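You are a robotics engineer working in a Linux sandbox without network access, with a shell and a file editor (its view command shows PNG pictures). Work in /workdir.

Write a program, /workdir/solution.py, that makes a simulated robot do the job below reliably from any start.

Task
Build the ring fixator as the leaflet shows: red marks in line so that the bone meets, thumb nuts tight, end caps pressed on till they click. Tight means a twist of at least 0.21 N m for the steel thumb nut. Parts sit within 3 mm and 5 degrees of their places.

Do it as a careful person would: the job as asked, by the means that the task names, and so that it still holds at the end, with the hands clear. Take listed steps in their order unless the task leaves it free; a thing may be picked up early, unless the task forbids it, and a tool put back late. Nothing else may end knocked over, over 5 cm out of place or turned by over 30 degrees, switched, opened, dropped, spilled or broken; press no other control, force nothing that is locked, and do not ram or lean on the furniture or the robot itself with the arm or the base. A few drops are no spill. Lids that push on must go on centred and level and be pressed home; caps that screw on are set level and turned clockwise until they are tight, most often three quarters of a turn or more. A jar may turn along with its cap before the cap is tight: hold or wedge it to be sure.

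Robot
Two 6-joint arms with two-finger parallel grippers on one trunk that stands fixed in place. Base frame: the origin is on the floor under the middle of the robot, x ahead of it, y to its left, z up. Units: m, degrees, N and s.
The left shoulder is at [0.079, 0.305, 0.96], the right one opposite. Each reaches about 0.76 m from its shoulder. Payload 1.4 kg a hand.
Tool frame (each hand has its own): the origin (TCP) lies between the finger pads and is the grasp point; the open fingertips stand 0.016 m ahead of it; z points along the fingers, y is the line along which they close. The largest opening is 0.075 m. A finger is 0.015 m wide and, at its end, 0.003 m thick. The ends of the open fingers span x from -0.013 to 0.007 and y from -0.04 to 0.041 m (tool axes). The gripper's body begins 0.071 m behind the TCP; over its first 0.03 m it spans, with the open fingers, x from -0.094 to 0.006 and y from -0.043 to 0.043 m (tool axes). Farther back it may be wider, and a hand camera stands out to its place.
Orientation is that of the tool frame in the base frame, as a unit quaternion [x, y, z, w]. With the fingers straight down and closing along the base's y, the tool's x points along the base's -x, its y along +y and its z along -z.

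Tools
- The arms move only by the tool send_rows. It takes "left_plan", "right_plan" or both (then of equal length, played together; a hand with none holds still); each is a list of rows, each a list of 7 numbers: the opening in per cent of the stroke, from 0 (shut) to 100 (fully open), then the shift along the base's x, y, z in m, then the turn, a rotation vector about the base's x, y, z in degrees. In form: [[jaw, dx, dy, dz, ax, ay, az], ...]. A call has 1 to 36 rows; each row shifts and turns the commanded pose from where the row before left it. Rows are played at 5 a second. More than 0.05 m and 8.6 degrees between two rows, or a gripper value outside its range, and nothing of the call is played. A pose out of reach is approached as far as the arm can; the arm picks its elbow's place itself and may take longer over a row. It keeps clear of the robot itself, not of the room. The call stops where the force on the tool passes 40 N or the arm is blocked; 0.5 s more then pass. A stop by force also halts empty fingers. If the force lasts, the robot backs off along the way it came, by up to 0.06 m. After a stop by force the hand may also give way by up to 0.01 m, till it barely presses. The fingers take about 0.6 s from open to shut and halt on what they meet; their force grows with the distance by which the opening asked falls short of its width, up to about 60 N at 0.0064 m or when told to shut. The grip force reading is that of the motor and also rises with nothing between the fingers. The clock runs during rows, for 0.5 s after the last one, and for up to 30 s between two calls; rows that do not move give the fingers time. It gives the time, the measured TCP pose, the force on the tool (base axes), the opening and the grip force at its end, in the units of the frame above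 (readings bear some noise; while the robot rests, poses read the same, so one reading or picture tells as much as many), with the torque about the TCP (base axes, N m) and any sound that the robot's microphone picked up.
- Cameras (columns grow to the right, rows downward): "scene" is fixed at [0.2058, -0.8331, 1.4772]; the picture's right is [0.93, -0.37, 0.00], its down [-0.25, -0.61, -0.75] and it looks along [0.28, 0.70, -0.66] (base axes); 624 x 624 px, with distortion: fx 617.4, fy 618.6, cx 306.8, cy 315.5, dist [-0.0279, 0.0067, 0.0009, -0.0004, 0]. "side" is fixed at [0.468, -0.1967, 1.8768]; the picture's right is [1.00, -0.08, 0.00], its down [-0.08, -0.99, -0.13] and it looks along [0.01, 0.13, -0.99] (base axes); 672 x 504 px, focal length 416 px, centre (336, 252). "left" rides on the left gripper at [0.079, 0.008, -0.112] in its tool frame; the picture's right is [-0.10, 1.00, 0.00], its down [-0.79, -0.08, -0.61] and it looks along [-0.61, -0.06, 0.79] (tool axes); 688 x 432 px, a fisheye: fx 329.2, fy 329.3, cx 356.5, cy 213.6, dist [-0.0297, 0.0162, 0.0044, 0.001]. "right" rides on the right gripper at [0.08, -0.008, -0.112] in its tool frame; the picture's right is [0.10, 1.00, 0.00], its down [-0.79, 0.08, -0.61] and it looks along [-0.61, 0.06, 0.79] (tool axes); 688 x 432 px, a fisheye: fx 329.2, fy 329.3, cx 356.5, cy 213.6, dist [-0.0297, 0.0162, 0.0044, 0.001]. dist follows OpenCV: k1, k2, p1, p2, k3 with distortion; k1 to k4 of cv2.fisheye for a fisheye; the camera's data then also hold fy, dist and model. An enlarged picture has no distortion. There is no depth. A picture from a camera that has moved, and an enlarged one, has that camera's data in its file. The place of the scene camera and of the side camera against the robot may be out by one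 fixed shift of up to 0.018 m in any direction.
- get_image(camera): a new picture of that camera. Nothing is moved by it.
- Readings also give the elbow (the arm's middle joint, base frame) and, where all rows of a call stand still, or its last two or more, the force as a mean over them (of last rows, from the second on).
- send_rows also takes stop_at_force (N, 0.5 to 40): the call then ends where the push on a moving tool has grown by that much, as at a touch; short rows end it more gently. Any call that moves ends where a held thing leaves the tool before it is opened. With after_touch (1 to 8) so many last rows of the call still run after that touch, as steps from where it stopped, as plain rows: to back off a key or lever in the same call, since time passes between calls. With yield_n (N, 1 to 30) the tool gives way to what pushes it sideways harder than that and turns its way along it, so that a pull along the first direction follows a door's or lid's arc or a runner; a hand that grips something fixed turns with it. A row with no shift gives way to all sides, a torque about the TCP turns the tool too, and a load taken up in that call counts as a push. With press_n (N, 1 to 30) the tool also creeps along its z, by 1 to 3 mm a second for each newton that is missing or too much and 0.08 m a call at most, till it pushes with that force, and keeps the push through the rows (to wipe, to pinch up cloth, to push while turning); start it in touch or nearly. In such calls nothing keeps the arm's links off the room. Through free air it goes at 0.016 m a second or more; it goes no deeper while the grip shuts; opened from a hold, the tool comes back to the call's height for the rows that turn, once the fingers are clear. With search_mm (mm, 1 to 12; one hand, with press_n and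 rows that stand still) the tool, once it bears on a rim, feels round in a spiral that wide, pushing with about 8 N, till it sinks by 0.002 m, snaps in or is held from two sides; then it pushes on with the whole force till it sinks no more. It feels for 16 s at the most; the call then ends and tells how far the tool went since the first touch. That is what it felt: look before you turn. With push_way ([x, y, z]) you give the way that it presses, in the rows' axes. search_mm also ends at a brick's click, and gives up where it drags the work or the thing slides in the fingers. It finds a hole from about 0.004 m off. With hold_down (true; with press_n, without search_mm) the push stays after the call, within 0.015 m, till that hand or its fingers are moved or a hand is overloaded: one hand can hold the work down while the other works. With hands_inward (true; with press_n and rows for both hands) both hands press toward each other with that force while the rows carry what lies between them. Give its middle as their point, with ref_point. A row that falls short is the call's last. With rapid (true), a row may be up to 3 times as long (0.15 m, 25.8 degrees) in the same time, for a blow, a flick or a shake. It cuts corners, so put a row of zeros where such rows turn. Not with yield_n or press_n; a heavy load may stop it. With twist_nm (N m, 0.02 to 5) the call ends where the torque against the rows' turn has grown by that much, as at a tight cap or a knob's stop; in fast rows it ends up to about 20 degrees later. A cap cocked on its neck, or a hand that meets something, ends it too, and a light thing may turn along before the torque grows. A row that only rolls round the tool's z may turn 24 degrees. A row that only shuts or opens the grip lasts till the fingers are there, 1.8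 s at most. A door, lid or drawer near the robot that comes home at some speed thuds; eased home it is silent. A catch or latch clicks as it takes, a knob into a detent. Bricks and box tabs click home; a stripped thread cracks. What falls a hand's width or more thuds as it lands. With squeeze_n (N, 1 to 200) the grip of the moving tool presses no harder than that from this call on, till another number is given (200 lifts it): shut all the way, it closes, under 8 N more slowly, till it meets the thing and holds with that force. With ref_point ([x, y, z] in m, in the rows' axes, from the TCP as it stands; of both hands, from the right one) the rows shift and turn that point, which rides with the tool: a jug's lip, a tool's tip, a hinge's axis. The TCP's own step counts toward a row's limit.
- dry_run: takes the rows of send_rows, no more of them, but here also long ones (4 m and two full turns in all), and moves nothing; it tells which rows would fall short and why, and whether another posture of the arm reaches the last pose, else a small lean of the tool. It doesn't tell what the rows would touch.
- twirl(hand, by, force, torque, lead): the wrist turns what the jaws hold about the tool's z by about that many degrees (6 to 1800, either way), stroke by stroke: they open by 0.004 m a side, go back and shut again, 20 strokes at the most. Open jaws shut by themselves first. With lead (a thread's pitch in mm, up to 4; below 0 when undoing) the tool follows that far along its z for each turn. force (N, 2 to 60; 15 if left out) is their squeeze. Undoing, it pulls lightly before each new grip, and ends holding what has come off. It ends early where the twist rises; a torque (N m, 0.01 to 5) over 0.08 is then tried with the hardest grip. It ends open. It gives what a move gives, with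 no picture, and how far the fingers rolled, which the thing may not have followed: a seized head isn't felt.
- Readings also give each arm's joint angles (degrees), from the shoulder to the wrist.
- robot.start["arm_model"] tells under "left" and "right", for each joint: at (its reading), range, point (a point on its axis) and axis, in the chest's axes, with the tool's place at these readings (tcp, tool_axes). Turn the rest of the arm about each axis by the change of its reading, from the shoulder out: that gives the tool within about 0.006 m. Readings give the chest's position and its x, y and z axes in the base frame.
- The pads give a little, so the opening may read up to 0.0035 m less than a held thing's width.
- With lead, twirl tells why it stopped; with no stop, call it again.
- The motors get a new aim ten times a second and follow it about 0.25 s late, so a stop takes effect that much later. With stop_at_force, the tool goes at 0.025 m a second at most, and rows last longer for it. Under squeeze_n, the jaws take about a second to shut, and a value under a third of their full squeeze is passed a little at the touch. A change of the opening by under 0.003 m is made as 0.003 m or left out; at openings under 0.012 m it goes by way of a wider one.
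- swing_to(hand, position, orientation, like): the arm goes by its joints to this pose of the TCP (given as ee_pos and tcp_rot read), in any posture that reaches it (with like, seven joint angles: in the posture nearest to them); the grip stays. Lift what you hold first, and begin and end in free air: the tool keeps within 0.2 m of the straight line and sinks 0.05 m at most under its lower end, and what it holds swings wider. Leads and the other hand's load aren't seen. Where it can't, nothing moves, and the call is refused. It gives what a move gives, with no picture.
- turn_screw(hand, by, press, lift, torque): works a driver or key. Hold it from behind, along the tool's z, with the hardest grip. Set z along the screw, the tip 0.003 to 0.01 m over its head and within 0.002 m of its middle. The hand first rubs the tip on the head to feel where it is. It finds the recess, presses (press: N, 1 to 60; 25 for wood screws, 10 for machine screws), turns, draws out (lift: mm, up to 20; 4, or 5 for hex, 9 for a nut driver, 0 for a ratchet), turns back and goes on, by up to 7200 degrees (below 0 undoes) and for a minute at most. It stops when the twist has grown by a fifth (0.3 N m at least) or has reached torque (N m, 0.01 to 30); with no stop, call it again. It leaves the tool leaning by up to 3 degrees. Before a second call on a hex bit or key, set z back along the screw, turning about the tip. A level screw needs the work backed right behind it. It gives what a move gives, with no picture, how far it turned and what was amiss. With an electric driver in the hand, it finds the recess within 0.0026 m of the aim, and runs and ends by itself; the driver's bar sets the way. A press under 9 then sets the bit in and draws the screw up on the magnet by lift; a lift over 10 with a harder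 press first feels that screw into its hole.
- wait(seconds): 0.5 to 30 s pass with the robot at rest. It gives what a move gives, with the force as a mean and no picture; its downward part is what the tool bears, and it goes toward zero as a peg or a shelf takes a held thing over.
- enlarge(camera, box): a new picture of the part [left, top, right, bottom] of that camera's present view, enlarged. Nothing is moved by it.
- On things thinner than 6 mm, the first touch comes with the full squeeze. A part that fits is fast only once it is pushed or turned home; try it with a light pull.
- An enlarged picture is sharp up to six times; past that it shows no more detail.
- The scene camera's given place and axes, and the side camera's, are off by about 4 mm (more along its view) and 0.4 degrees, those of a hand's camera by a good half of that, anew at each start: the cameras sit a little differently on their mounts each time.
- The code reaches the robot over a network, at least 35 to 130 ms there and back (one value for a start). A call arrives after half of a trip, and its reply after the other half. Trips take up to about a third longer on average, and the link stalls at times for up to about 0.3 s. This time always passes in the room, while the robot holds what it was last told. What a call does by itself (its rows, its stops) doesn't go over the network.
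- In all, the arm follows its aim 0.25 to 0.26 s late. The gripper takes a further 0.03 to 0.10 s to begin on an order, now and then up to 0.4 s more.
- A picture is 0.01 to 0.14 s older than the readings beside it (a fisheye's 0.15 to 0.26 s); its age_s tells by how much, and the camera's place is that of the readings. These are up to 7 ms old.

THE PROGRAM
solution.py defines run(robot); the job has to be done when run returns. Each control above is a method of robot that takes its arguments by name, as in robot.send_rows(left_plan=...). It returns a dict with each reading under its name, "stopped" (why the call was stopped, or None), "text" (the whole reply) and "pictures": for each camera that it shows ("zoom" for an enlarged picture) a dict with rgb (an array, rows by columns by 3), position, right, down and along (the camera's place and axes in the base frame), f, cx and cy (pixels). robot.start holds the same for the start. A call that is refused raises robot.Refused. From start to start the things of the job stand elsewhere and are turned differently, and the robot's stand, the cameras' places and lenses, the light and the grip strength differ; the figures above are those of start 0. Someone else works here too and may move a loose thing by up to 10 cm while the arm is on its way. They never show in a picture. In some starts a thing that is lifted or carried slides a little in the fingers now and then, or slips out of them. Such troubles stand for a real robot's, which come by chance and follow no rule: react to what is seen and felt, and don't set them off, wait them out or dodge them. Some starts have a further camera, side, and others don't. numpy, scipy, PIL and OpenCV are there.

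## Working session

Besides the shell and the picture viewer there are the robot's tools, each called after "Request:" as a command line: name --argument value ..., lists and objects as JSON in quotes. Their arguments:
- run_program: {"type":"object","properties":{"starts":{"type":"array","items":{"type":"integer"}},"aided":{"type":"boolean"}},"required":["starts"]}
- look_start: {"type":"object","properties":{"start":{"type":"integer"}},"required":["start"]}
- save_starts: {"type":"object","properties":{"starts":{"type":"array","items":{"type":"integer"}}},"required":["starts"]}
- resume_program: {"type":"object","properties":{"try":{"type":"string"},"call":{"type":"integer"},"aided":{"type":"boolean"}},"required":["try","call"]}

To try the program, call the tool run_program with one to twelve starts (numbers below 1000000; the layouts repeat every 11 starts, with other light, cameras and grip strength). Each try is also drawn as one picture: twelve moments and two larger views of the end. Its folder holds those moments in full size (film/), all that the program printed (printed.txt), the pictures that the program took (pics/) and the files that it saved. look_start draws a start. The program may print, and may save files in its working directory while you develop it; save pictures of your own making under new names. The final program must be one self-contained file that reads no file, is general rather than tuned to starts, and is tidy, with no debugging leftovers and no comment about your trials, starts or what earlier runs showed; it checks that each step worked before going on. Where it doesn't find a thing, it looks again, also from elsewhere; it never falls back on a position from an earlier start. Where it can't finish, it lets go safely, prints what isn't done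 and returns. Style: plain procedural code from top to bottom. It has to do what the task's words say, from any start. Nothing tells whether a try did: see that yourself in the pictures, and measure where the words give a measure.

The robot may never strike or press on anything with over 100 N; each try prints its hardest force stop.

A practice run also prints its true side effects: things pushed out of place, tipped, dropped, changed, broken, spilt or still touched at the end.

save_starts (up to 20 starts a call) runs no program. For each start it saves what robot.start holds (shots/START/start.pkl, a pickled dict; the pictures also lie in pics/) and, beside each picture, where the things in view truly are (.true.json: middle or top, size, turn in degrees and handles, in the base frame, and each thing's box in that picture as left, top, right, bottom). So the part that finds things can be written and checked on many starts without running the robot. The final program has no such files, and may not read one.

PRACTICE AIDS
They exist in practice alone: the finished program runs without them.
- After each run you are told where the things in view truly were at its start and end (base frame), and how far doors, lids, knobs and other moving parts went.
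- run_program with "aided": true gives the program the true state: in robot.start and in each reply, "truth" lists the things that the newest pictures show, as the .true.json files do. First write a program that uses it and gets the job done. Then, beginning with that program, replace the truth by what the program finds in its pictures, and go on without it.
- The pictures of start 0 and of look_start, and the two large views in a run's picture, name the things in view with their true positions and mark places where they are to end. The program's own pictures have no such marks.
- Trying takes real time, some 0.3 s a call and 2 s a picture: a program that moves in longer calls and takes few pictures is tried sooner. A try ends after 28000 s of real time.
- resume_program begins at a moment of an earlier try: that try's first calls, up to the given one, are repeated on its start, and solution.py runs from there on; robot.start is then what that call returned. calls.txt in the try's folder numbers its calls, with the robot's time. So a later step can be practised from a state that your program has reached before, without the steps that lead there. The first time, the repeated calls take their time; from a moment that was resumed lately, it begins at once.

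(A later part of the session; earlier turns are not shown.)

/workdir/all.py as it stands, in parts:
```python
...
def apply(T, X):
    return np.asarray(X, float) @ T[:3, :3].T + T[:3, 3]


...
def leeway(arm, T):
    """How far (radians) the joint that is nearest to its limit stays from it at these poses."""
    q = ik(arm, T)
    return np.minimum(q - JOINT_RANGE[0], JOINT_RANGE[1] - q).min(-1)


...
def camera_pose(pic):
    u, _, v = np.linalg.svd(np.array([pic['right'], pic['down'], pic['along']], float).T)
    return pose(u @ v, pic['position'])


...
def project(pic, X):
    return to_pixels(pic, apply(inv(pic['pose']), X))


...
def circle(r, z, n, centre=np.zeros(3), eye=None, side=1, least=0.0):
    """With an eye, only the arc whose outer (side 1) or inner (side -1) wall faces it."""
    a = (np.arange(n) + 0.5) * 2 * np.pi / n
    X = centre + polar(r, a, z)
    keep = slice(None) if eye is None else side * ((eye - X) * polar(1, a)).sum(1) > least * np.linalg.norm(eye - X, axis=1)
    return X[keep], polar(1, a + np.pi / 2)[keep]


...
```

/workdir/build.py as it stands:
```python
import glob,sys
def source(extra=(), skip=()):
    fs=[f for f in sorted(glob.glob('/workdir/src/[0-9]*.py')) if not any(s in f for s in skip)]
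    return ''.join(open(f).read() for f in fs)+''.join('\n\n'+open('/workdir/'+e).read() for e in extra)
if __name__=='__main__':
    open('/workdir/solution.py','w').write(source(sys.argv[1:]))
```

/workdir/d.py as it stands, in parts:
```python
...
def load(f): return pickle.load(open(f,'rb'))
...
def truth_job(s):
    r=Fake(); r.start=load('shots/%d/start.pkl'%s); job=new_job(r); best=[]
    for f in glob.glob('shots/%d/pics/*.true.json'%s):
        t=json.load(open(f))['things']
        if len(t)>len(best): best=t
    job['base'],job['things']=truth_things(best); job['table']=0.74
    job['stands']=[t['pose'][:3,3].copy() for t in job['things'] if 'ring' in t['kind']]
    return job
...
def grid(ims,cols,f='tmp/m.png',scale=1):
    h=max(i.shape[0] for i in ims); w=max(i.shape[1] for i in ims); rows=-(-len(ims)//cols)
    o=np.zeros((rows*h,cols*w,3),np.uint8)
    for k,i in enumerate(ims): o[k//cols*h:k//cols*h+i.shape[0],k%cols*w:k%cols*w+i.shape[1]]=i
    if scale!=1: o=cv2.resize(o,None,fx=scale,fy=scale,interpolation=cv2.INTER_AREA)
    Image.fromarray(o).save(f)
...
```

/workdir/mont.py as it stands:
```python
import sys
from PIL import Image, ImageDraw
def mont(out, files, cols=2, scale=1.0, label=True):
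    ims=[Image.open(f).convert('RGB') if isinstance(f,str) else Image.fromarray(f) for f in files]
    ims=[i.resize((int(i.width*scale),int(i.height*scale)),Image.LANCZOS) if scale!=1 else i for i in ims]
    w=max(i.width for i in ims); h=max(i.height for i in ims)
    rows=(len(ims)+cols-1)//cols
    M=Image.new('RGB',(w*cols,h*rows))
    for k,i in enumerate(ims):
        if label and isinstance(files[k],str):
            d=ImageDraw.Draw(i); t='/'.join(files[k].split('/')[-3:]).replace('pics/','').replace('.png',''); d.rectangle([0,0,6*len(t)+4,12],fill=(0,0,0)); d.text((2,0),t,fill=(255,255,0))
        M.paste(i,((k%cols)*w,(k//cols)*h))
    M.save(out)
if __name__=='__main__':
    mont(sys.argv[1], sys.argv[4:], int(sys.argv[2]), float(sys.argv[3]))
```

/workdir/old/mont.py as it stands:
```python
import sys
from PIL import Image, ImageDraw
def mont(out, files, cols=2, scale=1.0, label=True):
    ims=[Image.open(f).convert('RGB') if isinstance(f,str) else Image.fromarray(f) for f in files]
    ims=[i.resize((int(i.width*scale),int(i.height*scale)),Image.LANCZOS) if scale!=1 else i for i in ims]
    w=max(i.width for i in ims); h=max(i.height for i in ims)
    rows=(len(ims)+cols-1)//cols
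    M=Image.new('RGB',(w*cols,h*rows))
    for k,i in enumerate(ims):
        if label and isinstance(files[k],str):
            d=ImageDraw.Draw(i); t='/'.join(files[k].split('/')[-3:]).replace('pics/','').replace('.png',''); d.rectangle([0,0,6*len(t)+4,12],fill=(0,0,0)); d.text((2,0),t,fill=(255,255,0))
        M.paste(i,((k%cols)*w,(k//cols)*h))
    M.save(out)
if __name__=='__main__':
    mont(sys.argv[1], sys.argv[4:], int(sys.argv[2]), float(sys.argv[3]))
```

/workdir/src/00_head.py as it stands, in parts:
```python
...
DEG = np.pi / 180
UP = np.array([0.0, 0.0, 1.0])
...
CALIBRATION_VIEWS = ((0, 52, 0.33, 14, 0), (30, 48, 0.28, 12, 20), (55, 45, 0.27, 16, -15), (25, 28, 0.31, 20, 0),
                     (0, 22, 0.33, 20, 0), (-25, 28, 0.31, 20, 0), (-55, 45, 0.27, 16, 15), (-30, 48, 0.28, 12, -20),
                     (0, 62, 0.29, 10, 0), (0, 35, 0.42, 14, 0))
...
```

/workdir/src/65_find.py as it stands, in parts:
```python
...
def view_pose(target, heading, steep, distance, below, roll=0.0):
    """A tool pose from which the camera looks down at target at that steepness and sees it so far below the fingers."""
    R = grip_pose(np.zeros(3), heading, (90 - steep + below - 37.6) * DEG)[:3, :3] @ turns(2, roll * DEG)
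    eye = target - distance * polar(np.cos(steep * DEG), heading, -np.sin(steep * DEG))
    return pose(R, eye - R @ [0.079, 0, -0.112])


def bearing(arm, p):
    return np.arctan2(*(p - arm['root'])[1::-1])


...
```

Request:
run_program --starts '[22,23,24,25,26,27,28,29,30,31,32]' --aided true

```text
start 22: the program ran to its end; ended at 16 s after 13 calls; force stops 0; side effects: none; picture: runs/024_start22/film.png
truly, at the start (base frame, m): fixator base middle [0.533, -0.1, 0.826], turned -90.0 degrees; blue fixator ring middle [0.548, 0.1, 0.788], turned -35.0 degrees; gold fixator ring middle [0.484, -0.293, 0.786], turned -177.0 degrees; long spacer middle [0.448, 0.313, 0.775], turned -118.0 degrees; short spacer middle [0.473, 0.361, 0.768], turned -118.0 degrees; steel collar middle [0.488, -0.435, 0.752], turned -102.0 degrees; long spacer middle [0.496, 0.287, 0.775], turned -118.0 degrees; short spacer middle [0.522, 0.335, 0.768], turned -118.0 degrees; steel collar middle [0.542, -0.446, 0.752], turned -102.0 degrees; long spacer middle [0.545, 0.261, 0.775], turned -118.0 degrees; short spacer middle [0.57, 0.31, 0.768], turned -118.0 degrees; steel collar middle [0.596, -0.457, 0.752], turned -102.0 degrees; steel thumb nut middle [0.478, -0.484, 0.755], turned -102.0 degrees; end cap middle [0.468, -0.533, 0.756], turned -102.0 degrees; steel thumb nut middle [0.532, -0.495, 0.755], turned -102.0 degrees; end cap middle [0.522, -0.544, 0.756], turned -102.0 degrees
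truly, at the end (base frame, m): fixator base middle [0.533, -0.1, 0.826], turned -90.0 degrees; blue fixator ring middle [0.548, 0.1, 0.788], turned -35.0 degrees; gold fixator ring middle [0.484, -0.293, 0.786], turned -177.0 degrees; long spacer middle [0.448, 0.313, 0.775], turned -118.0 degrees; short spacer middle [0.473, 0.361, 0.768], turned -118.0 degrees; steel collar middle [0.488, -0.435, 0.752], turned -102.0 degrees; long spacer middle [0.496, 0.287, 0.775], turned -118.0 degrees; short spacer middle [0.522, 0.335, 0.768], turned -118.0 degrees; steel collar middle [0.542, -0.446, 0.752], turned -102.0 degrees; long spacer middle [0.545, 0.261, 0.775], turned -118.0 degrees; short spacer middle [0.57, 0.31, 0.768], turned -118.0 degrees; steel collar middle [0.596, -0.457, 0.752], turned -102.0 degrees; steel thumb nut middle [0.478, -0.484, 0.755], turned -102.0 degrees; end cap middle [0.468, -0.533, 0.756], turned -102.0 degrees; steel thumb nut middle [0.532, -0.495, 0.755], turned -102.0 degrees; end cap middle [0.522, -0.544, 0.756], turned -102.0 degrees
Traceback (most recent call last):
  File "solution.py", line 1180, in run
    calibrate(job, arm); calib_report(job, arm)
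    ~~~~~~~~~^^^^^^^^^^
  File "solution.py", line 892, in calibrate
    raise Unfinished('the base could not be seen well enough')
<run_path>.Unfinished: the base could not be seen well enough

start 23: the program ran to its end; ended at 25 s after 16 calls; force stops 0; side effects: none; picture: runs/024_start23/film.png
truly, at the start (base frame, m): fixator base middle [0.433, 0.2, 0.826], turned -90.0 degrees; blue fixator ring middle [0.449, 0.4, 0.788], turned -35.0 degrees; gold fixator ring middle [0.555, -0.011, 0.786], turned -161.0 degrees; long spacer middle [0.472, 0.578, 0.775], turned -94.0 degrees; short spacer middle [0.476, 0.632, 0.768], turned -94.0 degrees; steel collar middle [0.281, -0.145, 0.752], turned -89.0 degrees; long spacer middle [0.527, 0.574, 0.775], turned -94.0 degrees; short spacer middle [0.531, 0.628, 0.768], turned -94.0 degrees; steel collar middle [0.336, -0.144, 0.752], turned -89.0 degrees; long spacer middle [0.582, 0.57, 0.775], turned -94.0 degrees; short spacer middle [0.586, 0.624, 0.768], turned -94.0 degrees; steel collar middle [0.391, -0.143, 0.752], turned -89.0 degrees; steel thumb nut middle [0.282, -0.195, 0.755], turned -89.0 degrees; end cap middle [0.283, -0.245, 0.756], turned -89.0 degrees; steel thumb nut middle [0.337, -0.194, 0.755], turned -89.0 degrees; end cap middle [0.337, -0.244, 0.756], turned -89.0 degrees
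truly, at the end (base frame, m): fixator base middle [0.433, 0.2, 0.826], turned -90.0 degrees; blue fixator ring middle [0.449, 0.4, 0.788], turned -35.0 degrees; gold fixator ring middle [0.555, -0.011, 0.786], turned -161.0 degrees; long spacer middle [0.472, 0.578, 0.775], turned -94.0 degrees; short spacer middle [0.476, 0.632, 0.768], turned -94.0 degrees; steel collar middle [0.281, -0.145, 0.752], turned -89.0 degrees; long spacer middle [0.527, 0.574, 0.775], turned -94.0 degrees; short spacer middle [0.531, 0.628, 0.768], turned -94.0 degrees; steel collar middle [0.336, -0.144, 0.752], turned -89.0 degrees; long spacer middle [0.582, 0.57, 0.775], turned -94.0 degrees; short spacer middle [0.586, 0.624, 0.768], turned -94.0 degrees; steel collar middle [0.391, -0.143, 0.752], turned -89.0 degrees; steel thumb nut middle [0.282, -0.195, 0.755], turned -89.0 degrees; end cap middle [0.283, -0.245, 0.756], turned -89.0 degrees; steel thumb nut middle [0.337, -0.194, 0.755], turned -89.0 degrees; end cap middle [0.337, -0.244, 0.756], turned -89.0 degrees
  [16] left hand out of reach, approached as far as the arm can: row 4 (row 4: the arm would meet the robot's body; short by 0.009 m and 5.0 degrees)
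Traceback (most recent call last):
  File "solution.py", line 1180, in run
    calibrate(job, arm); calib_report(job, arm)
    ~~~~~~~~~^^^^^^^^^^
  File "solution.py", line 881, in calibrate
    travel(job, arm, shifted(view, UP * headroom(job, arm, view)), rest=2)
    ~~~~~~^^^^^^^^^^^^^^^^^^^^^^^^^^^^^^^^^^^^^^^^^^^^^^^^^^^^^^^^^^^^^^^^
  File "solution.py", line 430, in travel
    raise Unfinished('the %s arm was stopped on its way (%s)' % (arm['hand'], reply['stopped']))
<run_path>.Unfinished: the left arm was stopped on its way (out of reach)

start 24: the program ran to its end; ended at 16 s after 14 calls; force stops 0; side effects: none; picture: runs/024_start24/film.png
truly, at the start (base frame, m): fixator base middle [0.578, -0.054, 0.826], turned -90.0 degrees; blue fixator ring middle [0.62, 0.159, 0.788], turned -11.0 degrees; gold fixator ring middle [0.487, -0.275, 0.786], turned -178.0 degrees; long spacer middle [0.495, 0.304, 0.775], turned -56.0 degrees; short spacer middle [0.464, 0.35, 0.768], turned -56.0 degrees; steel collar middle [0.509, -0.398, 0.752], turned -95.0 degrees; long spacer middle [0.541, 0.335, 0.775], turned -56.0 degrees; short spacer middle [0.51, 0.38, 0.768], turned -56.0 degrees; steel collar middle [0.564, -0.402, 0.752], turned -95.0 degrees; long spacer middle [0.586, 0.366, 0.775], turned -56.0 degrees; short spacer middle [0.556, 0.411, 0.768], turned -56.0 degrees; steel collar middle [0.619, -0.407, 0.752], turned -95.0 degrees; steel thumb nut middle [0.505, -0.448, 0.755], turned -95.0 degrees; end cap middle [0.501, -0.498, 0.756], turned -95.0 degrees; steel thumb nut middle [0.56, -0.452, 0.755], turned -95.0 degrees; end cap middle [0.556, -0.502, 0.756], turned -95.0 degrees
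truly, at the end (base frame, m): fixator base middle [0.578, -0.054, 0.826], turned -90.0 degrees; blue fixator ring middle [0.62, 0.159, 0.788], turned -11.0 degrees; gold fixator ring middle [0.487, -0.275, 0.786], turned -178.0 degrees; long spacer middle [0.495, 0.304, 0.775], turned -56.0 degrees; short spacer middle [0.464, 0.35, 0.768], turned -56.0 degrees; steel collar middle [0.509, -0.398, 0.752], turned -95.0 degrees; long spacer middle [0.541, 0.335, 0.775], turned -56.0 degrees; short spacer middle [0.51, 0.38, 0.768], turned -56.0 degrees; steel collar middle [0.564, -0.402, 0.752], turned -95.0 degrees; long spacer middle [0.586, 0.366, 0.775], turned -56.0 degrees; short spacer middle [0.556, 0.411, 0.768], turned -56.0 degrees; steel collar middle [0.619, -0.407, 0.752], turned -95.0 degrees; steel thumb nut middle [0.505, -0.448, 0.755], turned -95.0 degrees; end cap middle [0.501, -0.498, 0.756], turned -95.0 degrees; steel thumb nut middle [0.56, -0.452, 0.755], turned -95.0 degrees; end cap middle [0.556, -0.502, 0.756], turned -95.0 degrees
Traceback (most recent call last):
  File "solution.py", line 1180, in run
    calibrate(job, arm); calib_report(job, arm)
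    ~~~~~~~~~^^^^^^^^^^
  File "solution.py", line 892, in calibrate
    raise Unfinished('the base could not be seen well enough')
<run_path>.Unfinished: the base could not be seen well enough

start 25: the program ran to its end; ended at 102 s after 73 calls; force stops 0; side effects: none; picture: runs/024_start25/film.png
truly, at the start (base frame, m): fixator base middle [0.533, 0.0, 0.826], turned -90.0 degrees; blue fixator ring middle [0.601, 0.207, 0.788], turned -17.0 degrees; gold fixator ring middle [0.578, -0.231, 0.786], turned -172.0 degrees; long spacer middle [0.418, 0.349, 0.775], turned -75.0 degrees; short spacer middle [0.404, 0.402, 0.768], turned -75.0 degrees; steel collar middle [0.463, -0.381, 0.752], turned -84.0 degrees; long spacer middle [0.471, 0.363, 0.775], turned -75.0 degrees; short spacer middle [0.457, 0.416, 0.768], turned -75.0 degrees; steel collar middle [0.518, -0.375, 0.752], turned -84.0 degrees; long spacer middle [0.524, 0.378, 0.775], turned -75.0 degrees; short spacer middle [0.51, 0.431, 0.768], turned -75.0 degrees; steel collar middle [0.573, -0.37, 0.752], turned -84.0 degrees; steel thumb nut middle [0.468, -0.43, 0.755], turned -84.0 degrees; end cap middle [0.473, -0.48, 0.756], turned -84.0 degrees; steel thumb nut middle [0.523, -0.425, 0.755], turned -84.0 degrees; end cap middle [0.528, -0.475, 0.756], turned -84.0 degrees
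truly, at the end (base frame, m): fixator base middle [0.533, 0.0, 0.826], turned -90.0 degrees; blue fixator ring middle [0.601, 0.207, 0.788], turned -17.0 degrees; gold fixator ring middle [0.578, -0.231, 0.786], turned -172.0 degrees; long spacer middle [0.418, 0.349, 0.775], turned -75.0 degrees; short spacer middle [0.404, 0.402, 0.768], turned -75.0 degrees; steel collar middle [0.463, -0.381, 0.752], turned -84.0 degrees; long spacer middle [0.471, 0.363, 0.775], turned -75.0 degrees; short spacer middle [0.457, 0.416, 0.768], turned -75.0 degrees; steel collar middle [0.518, -0.375, 0.752], turned -84.0 degrees; long spacer middle [0.524, 0.378, 0.775], turned -75.0 degrees; short spacer middle [0.51, 0.431, 0.768], turned -75.0 degrees; steel collar middle [0.573, -0.37, 0.752], turned -84.0 degrees; steel thumb nut middle [0.468, -0.43, 0.755], turned -84.0 degrees; end cap middle [0.473, -0.48, 0.756], turned -84.0 degrees; steel thumb nut middle [0.523, -0.425, 0.755], turned -84.0 degrees; end cap middle [0.528, -0.475, 0.756], turned -84.0 degrees
left 7 rms [0.15 0.31 0.19 0.07 0.03 0.04] off [ 0.  -0.1 -0.3  1.7  0.1 -3.6] cam [ 1.8 -1.3  0.6] base [ 0.5275 -0.003   0.74  ] 0.0
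right 9 rms [0.2  0.28 0.15 0.05 0.03 0.06] off [-0.4 -0.3 -0.3  0.9 -1.7  0.5] cam [ 1.3 -0.7  2.8] base [ 0.5275 -0.003   0.74  ] 0.0
checkpoint cal call 73 clock 101.9

start 26: the program ran to its end; ended at 98 s after 67 calls; force stops 0; side effects: none; picture: runs/024_start26/film.png
truly, at the start (base frame, m): fixator base middle [0.533, 0.0, 0.826], turned -90.0 degrees; blue fixator ring middle [0.657, 0.206, 0.788], turned -5.0 degrees; gold fixator ring middle [0.652, -0.21, 0.786], turned -166.0 degrees; long spacer middle [0.37, 0.297, 0.775], turned -111.0 degrees; short spacer middle [0.389, 0.348, 0.768], turned -111.0 degrees; steel collar middle [0.405, -0.37, 0.752], turned -86.0 degrees; long spacer middle [0.421, 0.277, 0.775], turned -111.0 degrees; short spacer middle [0.441, 0.328, 0.768], turned -111.0 degrees; steel collar middle [0.459, -0.367, 0.752], turned -86.0 degrees; long spacer middle [0.473, 0.257, 0.775], turned -111.0 degrees; short spacer middle [0.492, 0.309, 0.768], turned -111.0 degrees; steel collar middle [0.514, -0.363, 0.752], turned -86.0 degrees; steel thumb nut middle [0.408, -0.42, 0.755], turned -86.0 degrees; end cap middle [0.411, -0.47, 0.756], turned -86.0 degrees; steel thumb nut middle [0.463, -0.416, 0.755], turned -86.0 degrees; end cap middle [0.466, -0.466, 0.756], turned -86.0 degrees
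truly, at the end (base frame, m): fixator base middle [0.533, 0.0, 0.826], turned -90.0 degrees; blue fixator ring middle [0.657, 0.206, 0.788], turned -5.0 degrees; gold fixator ring middle [0.652, -0.21, 0.786], turned -166.0 degrees; long spacer middle [0.37, 0.297, 0.775], turned -111.0 degrees; short spacer middle [0.389, 0.348, 0.768], turned -111.0 degrees; steel collar middle [0.405, -0.37, 0.752], turned -86.0 degrees; long spacer middle [0.421, 0.277, 0.775], turned -111.0 degrees; short spacer middle [0.441, 0.328, 0.768], turned -111.0 degrees; steel collar middle [0.459, -0.367, 0.752], turned -86.0 degrees; long spacer middle [0.473, 0.257, 0.775], turned -111.0 degrees; short spacer middle [0.492, 0.309, 0.768], turned -111.0 degrees; steel collar middle [0.514, -0.363, 0.752], turned -86.0 degrees; steel thumb nut middle [0.408, -0.42, 0.755], turned -86.0 degrees; end cap middle [0.411, -0.47, 0.756], turned -86.0 degrees; steel thumb nut middle [0.463, -0.416, 0.755], turned -86.0 degrees; end cap middle [0.466, -0.466, 0.756], turned -86.0 degrees
left 7 rms [1.16 1.44 0.7  0.11 0.05 0.11] off [ 0.  -0.1 -0.1 -4.6 -1.1  0.4] cam [-0.5 -3.9 -0.9] base [0.549  0.0006 0.7346] -0.52
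right 6 rms [1.12 1.79 0.36 0.19 0.08 0.13] off [ 0.2  0.  -0.7  3.6  0.5  0.2] cam [0.2 0.5 2.5] base [0.549  0.0006 0.7346] -0.52
checkpoint cal call 67 clock 98.4

start 27: the program ran to its end; ended at 88 s after 65 calls; force stops 0; side effects: none; picture: runs/024_start27/film.png
truly, at the start (base frame, m): fixator base middle [0.55, -0.004, 0.826], turned -88.0 degrees; blue fixator ring middle [0.548, 0.2, 0.788], turned -35.0 degrees; gold fixator ring middle [0.508, -0.207, 0.786], turned -160.0 degrees; long spacer middle [0.485, 0.394, 0.775], turned -105.0 degrees; short spacer middle [0.5, 0.447, 0.768], turned -105.0 degrees; steel collar middle [0.451, -0.356, 0.752], turned -93.0 degrees; long spacer middle [0.538, 0.379, 0.775], turned -105.0 degrees; short spacer middle [0.553, 0.432, 0.768], turned -105.0 degrees; steel collar middle [0.506, -0.359, 0.752], turned -93.0 degrees; long spacer middle [0.591, 0.365, 0.775], turned -105.0 degrees; short spacer middle [0.606, 0.418, 0.768], turned -105.0 degrees; steel collar middle [0.561, -0.361, 0.752], turned -93.0 degrees; steel thumb nut middle [0.449, -0.406, 0.755], turned -93.0 degrees; end cap middle [0.447, -0.456, 0.756], turned -93.0 degrees; steel thumb nut middle [0.504, -0.409, 0.755], turned -93.0 degrees; end cap middle [0.502, -0.459, 0.756], turned -93.0 degrees
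truly, at the end (base frame, m): fixator base middle [0.55, -0.004, 0.826], turned -88.0 degrees; blue fixator ring middle [0.548, 0.2, 0.788], turned -35.0 degrees; gold fixator ring middle [0.508, -0.207, 0.786], turned -160.0 degrees; long spacer middle [0.485, 0.394, 0.775], turned -105.0 degrees; short spacer middle [0.5, 0.447, 0.768], turned -105.0 degrees; steel collar middle [0.451, -0.356, 0.752], turned -93.0 degrees; long spacer middle [0.538, 0.379, 0.775], turned -105.0 degrees; short spacer middle [0.553, 0.432, 0.768], turned -105.0 degrees; steel collar middle [0.506, -0.359, 0.752], turned -93.0 degrees; long spacer middle [0.591, 0.365, 0.775], turned -105.0 degrees; short spacer middle [0.606, 0.418, 0.768], turned -105.0 degrees; steel collar middle [0.561, -0.361, 0.752], turned -93.0 degrees; steel thumb nut middle [0.449, -0.406, 0.755], turned -93.0 degrees; end cap middle [0.447, -0.456, 0.756], turned -93.0 degrees; steel thumb nut middle [0.504, -0.409, 0.755], turned -93.0 degrees; end cap middle [0.502, -0.459, 0.756], turned -93.0 degrees
left 5 rms [0.41 0.19 0.19 0.03 0.04 0.08] off [ 0.  -0.  -0.2  1.9  3.5 -1.1] cam [-1.5 -1.9  1.7] base [ 0.5384 -0.0168  0.7426] 0.99
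right 7 rms [0.19 0.14 0.12 0.03 0.02 0.05] off [-1.3 -0.  -0.5  0.2 -0.5  3.3] cam [ 0.9 -0.4 -1. ] base [ 0.5384 -0.0168  0.7426] 0.99
checkpoint cal call 65 clock 88.2

start 28: the program ran to its end; ended at 73 s after 54 calls; force stops 0; side effects: none; picture: runs/024_start28/film.png
truly, at the start (base frame, m): fixator base middle [0.483, 0.25, 0.826], turned -90.0 degrees; blue fixator ring middle [0.504, 0.447, 0.788], turned -9.0 degrees; gold fixator ring middle [0.525, 0.068, 0.786], turned -176.0 degrees; long spacer middle [0.512, 0.584, 0.775], turned -81.0 degrees; short spacer middle [0.503, 0.638, 0.768], turned -81.0 degrees; steel collar middle [0.414, -0.101, 0.752], turned -122.0 degrees; long spacer middle [0.566, 0.593, 0.775], turned -81.0 degrees; short spacer middle [0.557, 0.647, 0.768], turned -81.0 degrees; steel collar middle [0.461, -0.13, 0.752], turned -122.0 degrees; long spacer middle [0.621, 0.602, 0.775], turned -81.0 degrees; short spacer middle [0.612, 0.656, 0.768], turned -81.0 degrees; steel collar middle [0.508, -0.159, 0.752], turned -122.0 degrees; steel thumb nut middle [0.388, -0.143, 0.755], turned -122.0 degrees; end cap middle [0.361, -0.185, 0.756], turned -122.0 degrees; steel thumb nut middle [0.435, -0.172, 0.755], turned -122.0 degrees; end cap middle [0.408, -0.215, 0.756], turned -122.0 degrees
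truly, at the end (base frame, m): fixator base middle [0.483, 0.25, 0.826], turned -90.0 degrees; blue fixator ring middle [0.504, 0.447, 0.788], turned -9.0 degrees; gold fixator ring middle [0.525, 0.068, 0.786], turned -176.0 degrees; long spacer middle [0.512, 0.584, 0.775], turned -81.0 degrees; short spacer middle [0.503, 0.638, 0.768], turned -81.0 degrees; steel collar middle [0.414, -0.101, 0.752], turned -122.0 degrees; long spacer middle [0.566, 0.593, 0.775], turned -81.0 degrees; short spacer middle [0.557, 0.647, 0.768], turned -81.0 degrees; steel collar middle [0.461, -0.13, 0.752], turned -122.0 degrees; long spacer middle [0.621, 0.602, 0.775], turned -81.0 degrees; short spacer middle [0.612, 0.656, 0.768], turned -81.0 degrees; steel collar middle [0.508, -0.159, 0.752], turned -122.0 degrees; steel thumb nut middle [0.388, -0.143, 0.755], turned -122.0 degrees; end cap middle [0.361, -0.185, 0.756], turned -122.0 degrees; steel thumb nut middle [0.435, -0.172, 0.755], turned -122.0 degrees; end cap middle [0.408, -0.215, 0.756], turned -122.0 degrees
left 10 rms [0.22 0.23 0.17 0.04 0.04 0.07] off [-0.  -0.4  0.1 -3.9 -0.3  0.9] cam [1.1 1.3 0.3] base [0.4971 0.2519 0.7377] 0.07
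Traceback (most recent call last):
  File "solution.py", line 1180, in run
    calibrate(job, arm); calib_report(job, arm)
    ~~~~~~~~~^^^^^^^^^^
  File "solution.py", line 892, in calibrate
    raise Unfinished('the base could not be seen well enough')
<run_path>.Unfinished: the base could not be seen well enough

start 29: the program ran to its end; ended at 105 s after 77 calls; force stops 0; side effects: none; picture: runs/024_start29/film.png
truly, at the start (base frame, m): fixator base middle [0.483, -0.05, 0.826], turned -90.0 degrees; blue fixator ring middle [0.531, 0.146, 0.788], turned -6.0 degrees; gold fixator ring middle [0.464, -0.254, 0.786], turned -178.0 degrees; long spacer middle [0.471, 0.331, 0.775], turned -98.0 degrees; short spacer middle [0.478, 0.386, 0.768], turned -98.0 degrees; steel collar middle [0.501, -0.403, 0.752], turned -81.0 degrees; long spacer middle [0.525, 0.324, 0.775], turned -98.0 degrees; short spacer middle [0.533, 0.378, 0.768], turned -98.0 degrees; steel collar middle [0.555, -0.394, 0.752], turned -81.0 degrees; long spacer middle [0.58, 0.316, 0.775], turned -98.0 degrees; short spacer middle [0.587, 0.371, 0.768], turned -98.0 degrees; steel collar middle [0.61, -0.386, 0.752], turned -81.0 degrees; steel thumb nut middle [0.509, -0.452, 0.755], turned -81.0 degrees; end cap middle [0.517, -0.502, 0.756], turned -81.0 degrees; steel thumb nut middle [0.563, -0.444, 0.755], turned -81.0 degrees; end cap middle [0.571, -0.493, 0.756], turned -81.0 degrees
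truly, at the end (base frame, m): fixator base middle [0.483, -0.05, 0.826], turned -90.0 degrees; blue fixator ring middle [0.531, 0.146, 0.788], turned -6.0 degrees; gold fixator ring middle [0.464, -0.254, 0.786], turned -178.0 degrees; long spacer middle [0.471, 0.331, 0.775], turned -98.0 degrees; short spacer middle [0.478, 0.386, 0.768], turned -98.0 degrees; steel collar middle [0.501, -0.403, 0.752], turned -81.0 degrees; long spacer middle [0.525, 0.324, 0.775], turned -98.0 degrees; short spacer middle [0.533, 0.378, 0.768], turned -98.0 degrees; steel collar middle [0.555, -0.394, 0.752], turned -81.0 degrees; long spacer middle [0.58, 0.316, 0.775], turned -98.0 degrees; short spacer middle [0.587, 0.371, 0.768], turned -98.0 degrees; steel collar middle [0.61, -0.386, 0.752], turned -81.0 degrees; steel thumb nut middle [0.509, -0.452, 0.755], turned -81.0 degrees; end cap middle [0.517, -0.502, 0.756], turned -81.0 degrees; steel thumb nut middle [0.563, -0.444, 0.755], turned -81.0 degrees; end cap middle [0.571, -0.493, 0.756], turned -81.0 degrees
left 9 rms [0.14 0.18 0.15 0.04 0.02 0.06] off [ 0.  -0.1 -0.3  0.8  1.5 -1.1] cam [ 0.2 -2.2 -0.1] base [ 0.477  -0.0566  0.7411] -0.37
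right 9 rms [0.15 0.32 0.16 0.03 0.03 0.05] off [-0.2 -0.2 -0.2 -1.8  0.5 -1.4] cam [-0.5  0.8  3.2] base [ 0.477  -0.0566  0.7411] -0.37
checkpoint cal call 77 clock 104.9

start 30: the program ran to its end; ended at 65 s after 50 calls; force stops 0; side effects: none; picture: runs/024_start30/film.png
truly, at the start (base frame, m): fixator base middle [0.533, 0.1, 0.826], turned -90.0 degrees; blue fixator ring middle [0.548, 0.3, 0.788], turned -35.0 degrees; gold fixator ring middle [0.593, -0.094, 0.786], turned -165.0 degrees; long spacer middle [0.507, 0.459, 0.775], turned -94.0 degrees; short spacer middle [0.511, 0.513, 0.768], turned -94.0 degrees; steel collar middle [0.463, -0.239, 0.752], turned -111.0 degrees; long spacer middle [0.562, 0.454, 0.775], turned -94.0 degrees; short spacer middle [0.566, 0.509, 0.768], turned -94.0 degrees; steel collar middle [0.514, -0.259, 0.752], turned -111.0 degrees; long spacer middle [0.617, 0.45, 0.775], turned -94.0 degrees; short spacer middle [0.621, 0.505, 0.768], turned -94.0 degrees; steel collar middle [0.566, -0.279, 0.752], turned -111.0 degrees; steel thumb nut middle [0.445, -0.286, 0.755], turned -111.0 degrees; end cap middle [0.427, -0.333, 0.756], turned -111.0 degrees; steel thumb nut middle [0.496, -0.306, 0.755], turned -111.0 degrees; end cap middle [0.478, -0.352, 0.756], turned -111.0 degrees
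truly, at the end (base frame, m): fixator base middle [0.533, 0.1, 0.826], turned -90.0 degrees; blue fixator ring middle [0.548, 0.3, 0.788], turned -35.0 degrees; gold fixator ring middle [0.593, -0.094, 0.786], turned -165.0 degrees; long spacer middle [0.507, 0.459, 0.775], turned -94.0 degrees; short spacer middle [0.511, 0.513, 0.768], turned -94.0 degrees; steel collar middle [0.463, -0.239, 0.752], turned -111.0 degrees; long spacer middle [0.562, 0.454, 0.775], turned -94.0 degrees; short spacer middle [0.566, 0.509, 0.768], turned -94.0 degrees; steel collar middle [0.514, -0.259, 0.752], turned -111.0 degrees; long spacer middle [0.617, 0.45, 0.775], turned -94.0 degrees; short spacer middle [0.621, 0.505, 0.768], turned -94.0 degrees; steel collar middle [0.566, -0.279, 0.752], turned -111.0 degrees; steel thumb nut middle [0.445, -0.286, 0.755], turned -111.0 degrees; end cap middle [0.427, -0.333, 0.756], turned -111.0 degrees; steel thumb nut middle [0.496, -0.306, 0.755], turned -111.0 degrees; end cap middle [0.478, -0.352, 0.756], turned -111.0 degrees
left 9 rms [0.08 0.06 0.16 0.05 0.04 0.06] off [ 0.   0.1 -0.3 -2.1  1.2 -1. ] cam [ 1.6  0.9 -0.5] base [0.5403 0.0939 0.7383] -0.36
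Traceback (most recent call last):
  File "solution.py", line 1180, in run
    calibrate(job, arm); calib_report(job, arm)
    ~~~~~~~~~^^^^^^^^^^
  File "solution.py", line 892, in calibrate
    raise Unfinished('the base could not be seen well enough')
<run_path>.Unfinished: the base could not be seen well enough

start 31: the program ran to its end; ended at 97 s after 69 calls; force stops 0; side effects: none; picture: runs/024_start31/film.png
truly, at the start (base frame, m): fixator base middle [0.533, 0.0, 0.826], turned -90.0 degrees; blue fixator ring middle [0.548, 0.2, 0.788], turned -35.0 degrees; gold fixator ring middle [0.529, -0.235, 0.786], turned -165.0 degrees; long spacer middle [0.46, 0.368, 0.775], turned -93.0 degrees; short spacer middle [0.463, 0.423, 0.768], turned -93.0 degrees; steel collar middle [0.498, -0.377, 0.752], turned -83.0 degrees; long spacer middle [0.514, 0.365, 0.775], turned -93.0 degrees; short spacer middle [0.517, 0.42, 0.768], turned -93.0 degrees; steel collar middle [0.552, -0.371, 0.752], turned -83.0 degrees; long spacer middle [0.569, 0.362, 0.775], turned -93.0 degrees; short spacer middle [0.572, 0.417, 0.768], turned -93.0 degrees; steel collar middle [0.607, -0.364, 0.752], turned -83.0 degrees; steel thumb nut middle [0.503, -0.427, 0.755], turned -83.0 degrees; end cap middle [0.509, -0.477, 0.756], turned -83.0 degrees; steel thumb nut middle [0.558, -0.42, 0.755], turned -83.0 degrees; end cap middle [0.564, -0.47, 0.756], turned -83.0 degrees
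truly, at the end (base frame, m): fixator base middle [0.533, 0.0, 0.826], turned -90.0 degrees; blue fixator ring middle [0.548, 0.2, 0.788], turned -35.0 degrees; gold fixator ring middle [0.529, -0.235, 0.786], turned -165.0 degrees; long spacer middle [0.46, 0.368, 0.775], turned -93.0 degrees; short spacer middle [0.463, 0.423, 0.768], turned -93.0 degrees; steel collar middle [0.498, -0.377, 0.752], turned -83.0 degrees; long spacer middle [0.514, 0.365, 0.775], turned -93.0 degrees; short spacer middle [0.517, 0.42, 0.768], turned -93.0 degrees; steel collar middle [0.552, -0.371, 0.752], turned -83.0 degrees; long spacer middle [0.569, 0.362, 0.775], turned -93.0 degrees; short spacer middle [0.572, 0.417, 0.768], turned -93.0 degrees; steel collar middle [0.607, -0.364, 0.752], turned -83.0 degrees; steel thumb nut middle [0.503, -0.427, 0.755], turned -83.0 degrees; end cap middle [0.509, -0.477, 0.756], turned -83.0 degrees; steel thumb nut middle [0.558, -0.42, 0.755], turned -83.0 degrees; end cap middle [0.564, -0.47, 0.756], turned -83.0 degrees
left 7 rms [0.11 0.15 0.18 0.03 0.02 0.04] off [-0.  -0.3  0.2 -2.   1.  -0.4] cam [-2.9  1.4  0.1] base [ 0.5376 -0.0049  0.7381] -0.25
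right 7 rms [0.2  0.39 0.28 0.04 0.04 0.05] off [-0.1 -0.   0.   1.   0.8  2.4] cam [0.4 0.3 0.5] base [ 0.5376 -0.0049  0.7381] -0.25
checkpoint cal call 69 clock 97.2

start 32: the program ran to its end; ended at 72 s after 50 calls; force stops 0; side effects: none; picture: runs/024_start32/film.png
truly, at the start (base frame, m): fixator base middle [0.533, 0.2, 0.826], turned -90.0 degrees; blue fixator ring middle [0.446, 0.397, 0.788], turned -70.0 degrees; gold fixator ring middle [0.522, 0.011, 0.786], turned -169.0 degrees; long spacer middle [0.424, 0.578, 0.775], turned -85.0 degrees; short spacer middle [0.419, 0.633, 0.768], turned -85.0 degrees; steel collar middle [0.46, -0.152, 0.752], turned -83.0 degrees; long spacer middle [0.479, 0.583, 0.775], turned -85.0 degrees; short spacer middle [0.474, 0.638, 0.768], turned -85.0 degrees; steel collar middle [0.515, -0.145, 0.752], turned -83.0 degrees; long spacer middle [0.533, 0.588, 0.775], turned -85.0 degrees; short spacer middle [0.529, 0.642, 0.768], turned -85.0 degrees; steel collar middle [0.569, -0.138, 0.752], turned -83.0 degrees; steel thumb nut middle [0.466, -0.201, 0.755], turned -83.0 degrees; end cap middle [0.472, -0.251, 0.756], turned -83.0 degrees; steel thumb nut middle [0.521, -0.194, 0.755], turned -83.0 degrees; end cap middle [0.527, -0.244, 0.756], turned -83.0 degrees
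truly, at the end (base frame, m): fixator base middle [0.533, 0.2, 0.826], turned -90.0 degrees; blue fixator ring middle [0.446, 0.397, 0.788], turned -70.0 degrees; gold fixator ring middle [0.522, 0.011, 0.786], turned -169.0 degrees; long spacer middle [0.424, 0.578, 0.775], turned -85.0 degrees; short spacer middle [0.419, 0.633, 0.768], turned -85.0 degrees; steel collar middle [0.46, -0.152, 0.752], turned -83.0 degrees; long spacer middle [0.479, 0.583, 0.775], turned -85.0 degrees; short spacer middle [0.474, 0.638, 0.768], turned -85.0 degrees; steel collar middle [0.515, -0.145, 0.752], turned -83.0 degrees; long spacer middle [0.533, 0.588, 0.775], turned -85.0 degrees; short spacer middle [0.529, 0.642, 0.768], turned -85.0 degrees; steel collar middle [0.569, -0.138, 0.752], turned -83.0 degrees; steel thumb nut middle [0.466, -0.201, 0.755], turned -83.0 degrees; end cap middle [0.472, -0.251, 0.756], turned -83.0 degrees; steel thumb nut middle [0.521, -0.194, 0.755], turned -83.0 degrees; end cap middle [0.527, -0.244, 0.756], turned -83.0 degrees
left 9 rms [0.11 0.2  0.11 0.05 0.04 0.05] off [ 0.  -0.3  0.1 -1.8 -0.  -5.4] cam [-0.2 -1.2  0.7] base [0.5399 0.1972 0.7384] 0.26
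Traceback (most recent call last):
  File "solution.py", line 1180, in run
    calibrate(job, arm); calib_report(job, arm)
    ~~~~~~~~~^^^^^^^^^^
  File "solution.py", line 892, in calibrate
    raise Unfinished('the base could not be seen well enough')
<run_path>.Unfinished: the base could not be seen well enough
```

```bash
cd /workdir && for s in 22 24 28 30 32; do echo $s $(cut -d' ' -f4 runs/024_start$s/calls.txt | cut -c1-3 | tr '\n' ' '); done; cat > t29.py <<'E'
from d import *
for s in range(11):
    job=truth_job(s); o=[]
    for arm in job['arms'].values():
        n=0
        for aside, steep, distance, below, roll in CALIBRATION_VIEWS:
            target = apply(job['base'], UP * 0.06)
            views = (view_pose(target, bearing(arm, target) + aside * DEG, steep, distance + back, below, roll) for back in np.arange(0, 0.2, 0.02))
            n+= next((T for T in views if leeway(arm, T) > 8 * DEG), None) is not None
        o.append(n)
    print(s,o)
log=load('runs/024_start23/log.pkl')
for n,name,kw,r in log[-5:]: print(n,name,r.get('left_joint angles'),r.get('left_ee_pos'))
print(log[-1][3]['text'][-600:])
print(np.array(log[-1][2]['left_plan'])[:6].round(3))
E
python3 t29.py; ls runs/024_start22/pics | head -30
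```

```text
22 sen sen get sen get enl sen get enl sen enl sen enl
24 sen sen get sen get enl sen get enl sen get enl sen enl
28 sen sen get sen get sen get enl sen get enl sen enl sen enl sen enl sen enl sen enl sen enl sen enl sen enl sen enl sen enl sen enl sen enl sen enl sen enl sen enl sen enl sen sen get enl sen get enl sen enl sen enl
30 sen sen get sen get enl sen get enl sen enl sen enl sen enl sen enl sen enl sen enl sen enl sen enl sen enl sen enl sen enl sen enl sen enl sen enl sen enl sen sen get enl sen get enl sen enl sen enl
32 sen sen get sen get enl sen get enl sen enl sen enl sen enl sen enl sen enl sen enl sen enl sen enl sen enl sen enl sen enl sen enl sen enl sen enl sen enl sen sen get enl sen get enl sen enl sen enl
0 [4, 9]
1 [10, 4]
2 [4, 6]
3 [7, 7]
4 [7, 7]
5 [6, 6]
6 [10, 4]
7 [9, 9]
8 [9, 4]
9 [7, 7]
10 [9, 4]
12 send_rows [25.4, 7.9, 0.0, 102.0, 63.3, 108.3, 79.3] [0.3608, 0.1693, 0.9497]
13 enlarge None None
14 send_rows [39.0, -19.7, 0.0, 134.6, 36.2, 119.5, 40.5] [0.2994, 0.1796, 0.9397]
15 enlarge None None
16 send_rows [20.8, -41.3, 0.0, 147.5, 31.1, 96.3, 10.9] [0.2776, 0.2283, 0.9417]
ft hand out of reach, approached as far as the arm can: row 4 (row 4: the arm would meet the robot's body; short by 0.009 m and 5.0 degrees)
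right_ee_pos: [0.1628, -0.5802, 1.0016]
right_tcp_rot: [0.568, 0.812, -0.078, 0.111]
right_force: [1.1, -1.4, 0.1]
right_torque: [-0.02, 0.05, -0.01]
right_opening: 0.0749
right_grip_force: 0.0
right_joint angles: [-69.9, 1.1, 0.0, 97.9, 65.4, 90.0, 0.0]
right_elbow: [0.0689, -0.324, 1.2241]
left joints allow a turn about the tool's z of: [140.0, -110.0]
chest position: [0.0, -0.0001, 0.9601]
chest axes: [[1.0, 0.0, 0.0], [0.0, 1.0, 0.0], [0.0, 0.0, 1.0]]
[[100.     -0.005   0.011   0.001  -1.087   0.865  -3.076]
 [100.     -0.009   0.02    0.     -1.917  -0.155  -6.76 ]
 [100.     -0.007   0.014  -0.     -1.115  -2.304  -6.564]
 [100.     -0.005   0.011  -0.     -0.205  -3.707  -5.998]
 [100.     -0.002   0.004  -0.      0.209  -2.196  -2.76 ]
 [100.      0.      0.      0.     -0.      0.      0.   ]]
000_left.json
000_left.png
000_right.json
000_right.png
000_scene.json
000_scene.png
000_side.json
000_side.png
004_left.json
004_left.png
006_left.json
006_left.png
007_zoom.json
007_zoom.png
010_left.json
010_left.png
011_zoom.json
011_zoom.png
013_zoom.json
013_zoom.png
016_zoom.json
016_zoom.png
```

```bash
cd /workdir && ls shots/*/pics/*side.png; cat > t30.py <<'E'
from d import *
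ims=[]
for s,c in ((0,'side'),(9,'scene'),(6,'scene')):
    st=load('shots/%d/start.pkl'%s); pic=dict(st['pictures'][c]); pic['pose']=camera_pose(pic); im=cv2.resize(pic['rgb'],None,fx=1.2,fy=1.2)
    for z,col in ((0.89,(255,0,255)),):
        for x in (0.1,0.15,0.2):
            for y in np.arange(-0.5,0.51,0.05):
                u,v=project(pic,np.array([x,y,z]))*1.2; cv2.circle(im,(int(u),int(v)),2,col,-1)
    for y in (-0.305,0.305):
        for z in np.arange(0.86,0.97,0.02):
            u,v=project(pic,np.array([0.059,y,z]))*1.2; cv2.circle(im,(int(u),int(v)),2,(0,255,0),-1)
    ims.append(im)
    print(np.array(st['arm_model']['left']['point'])[:2], st['chest position'])
grid(ims,3,scale=0.75)
E
python3 t30.py
```

```text
shots/0/pics/000_side.png
shots/1/pics/000_side.png
shots/10/pics/000_side.png
shots/2/pics/000_side.png
shots/3/pics/000_side.png
shots/4/pics/000_side.png
shots/5/pics/000_side.png
shots/6/pics/000_side.png
shots/7/pics/000_side.png
shots/8/pics/000_side.png
shots/9/pics/000_side.png
[[ 0.06    0.3    -0.0409]
 [ 0.0794  0.3049  0.    ]] [0.0001, 0.0, 0.96]
[[ 0.06    0.3    -0.0409]
 [ 0.0786  0.3073  0.    ]] [0.0001, -0.0, 0.9601]
[[ 0.06    0.3    -0.0409]
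 [ 0.0741  0.3142  0.    ]] [0.0001, -0.0002, 0.9601]
```

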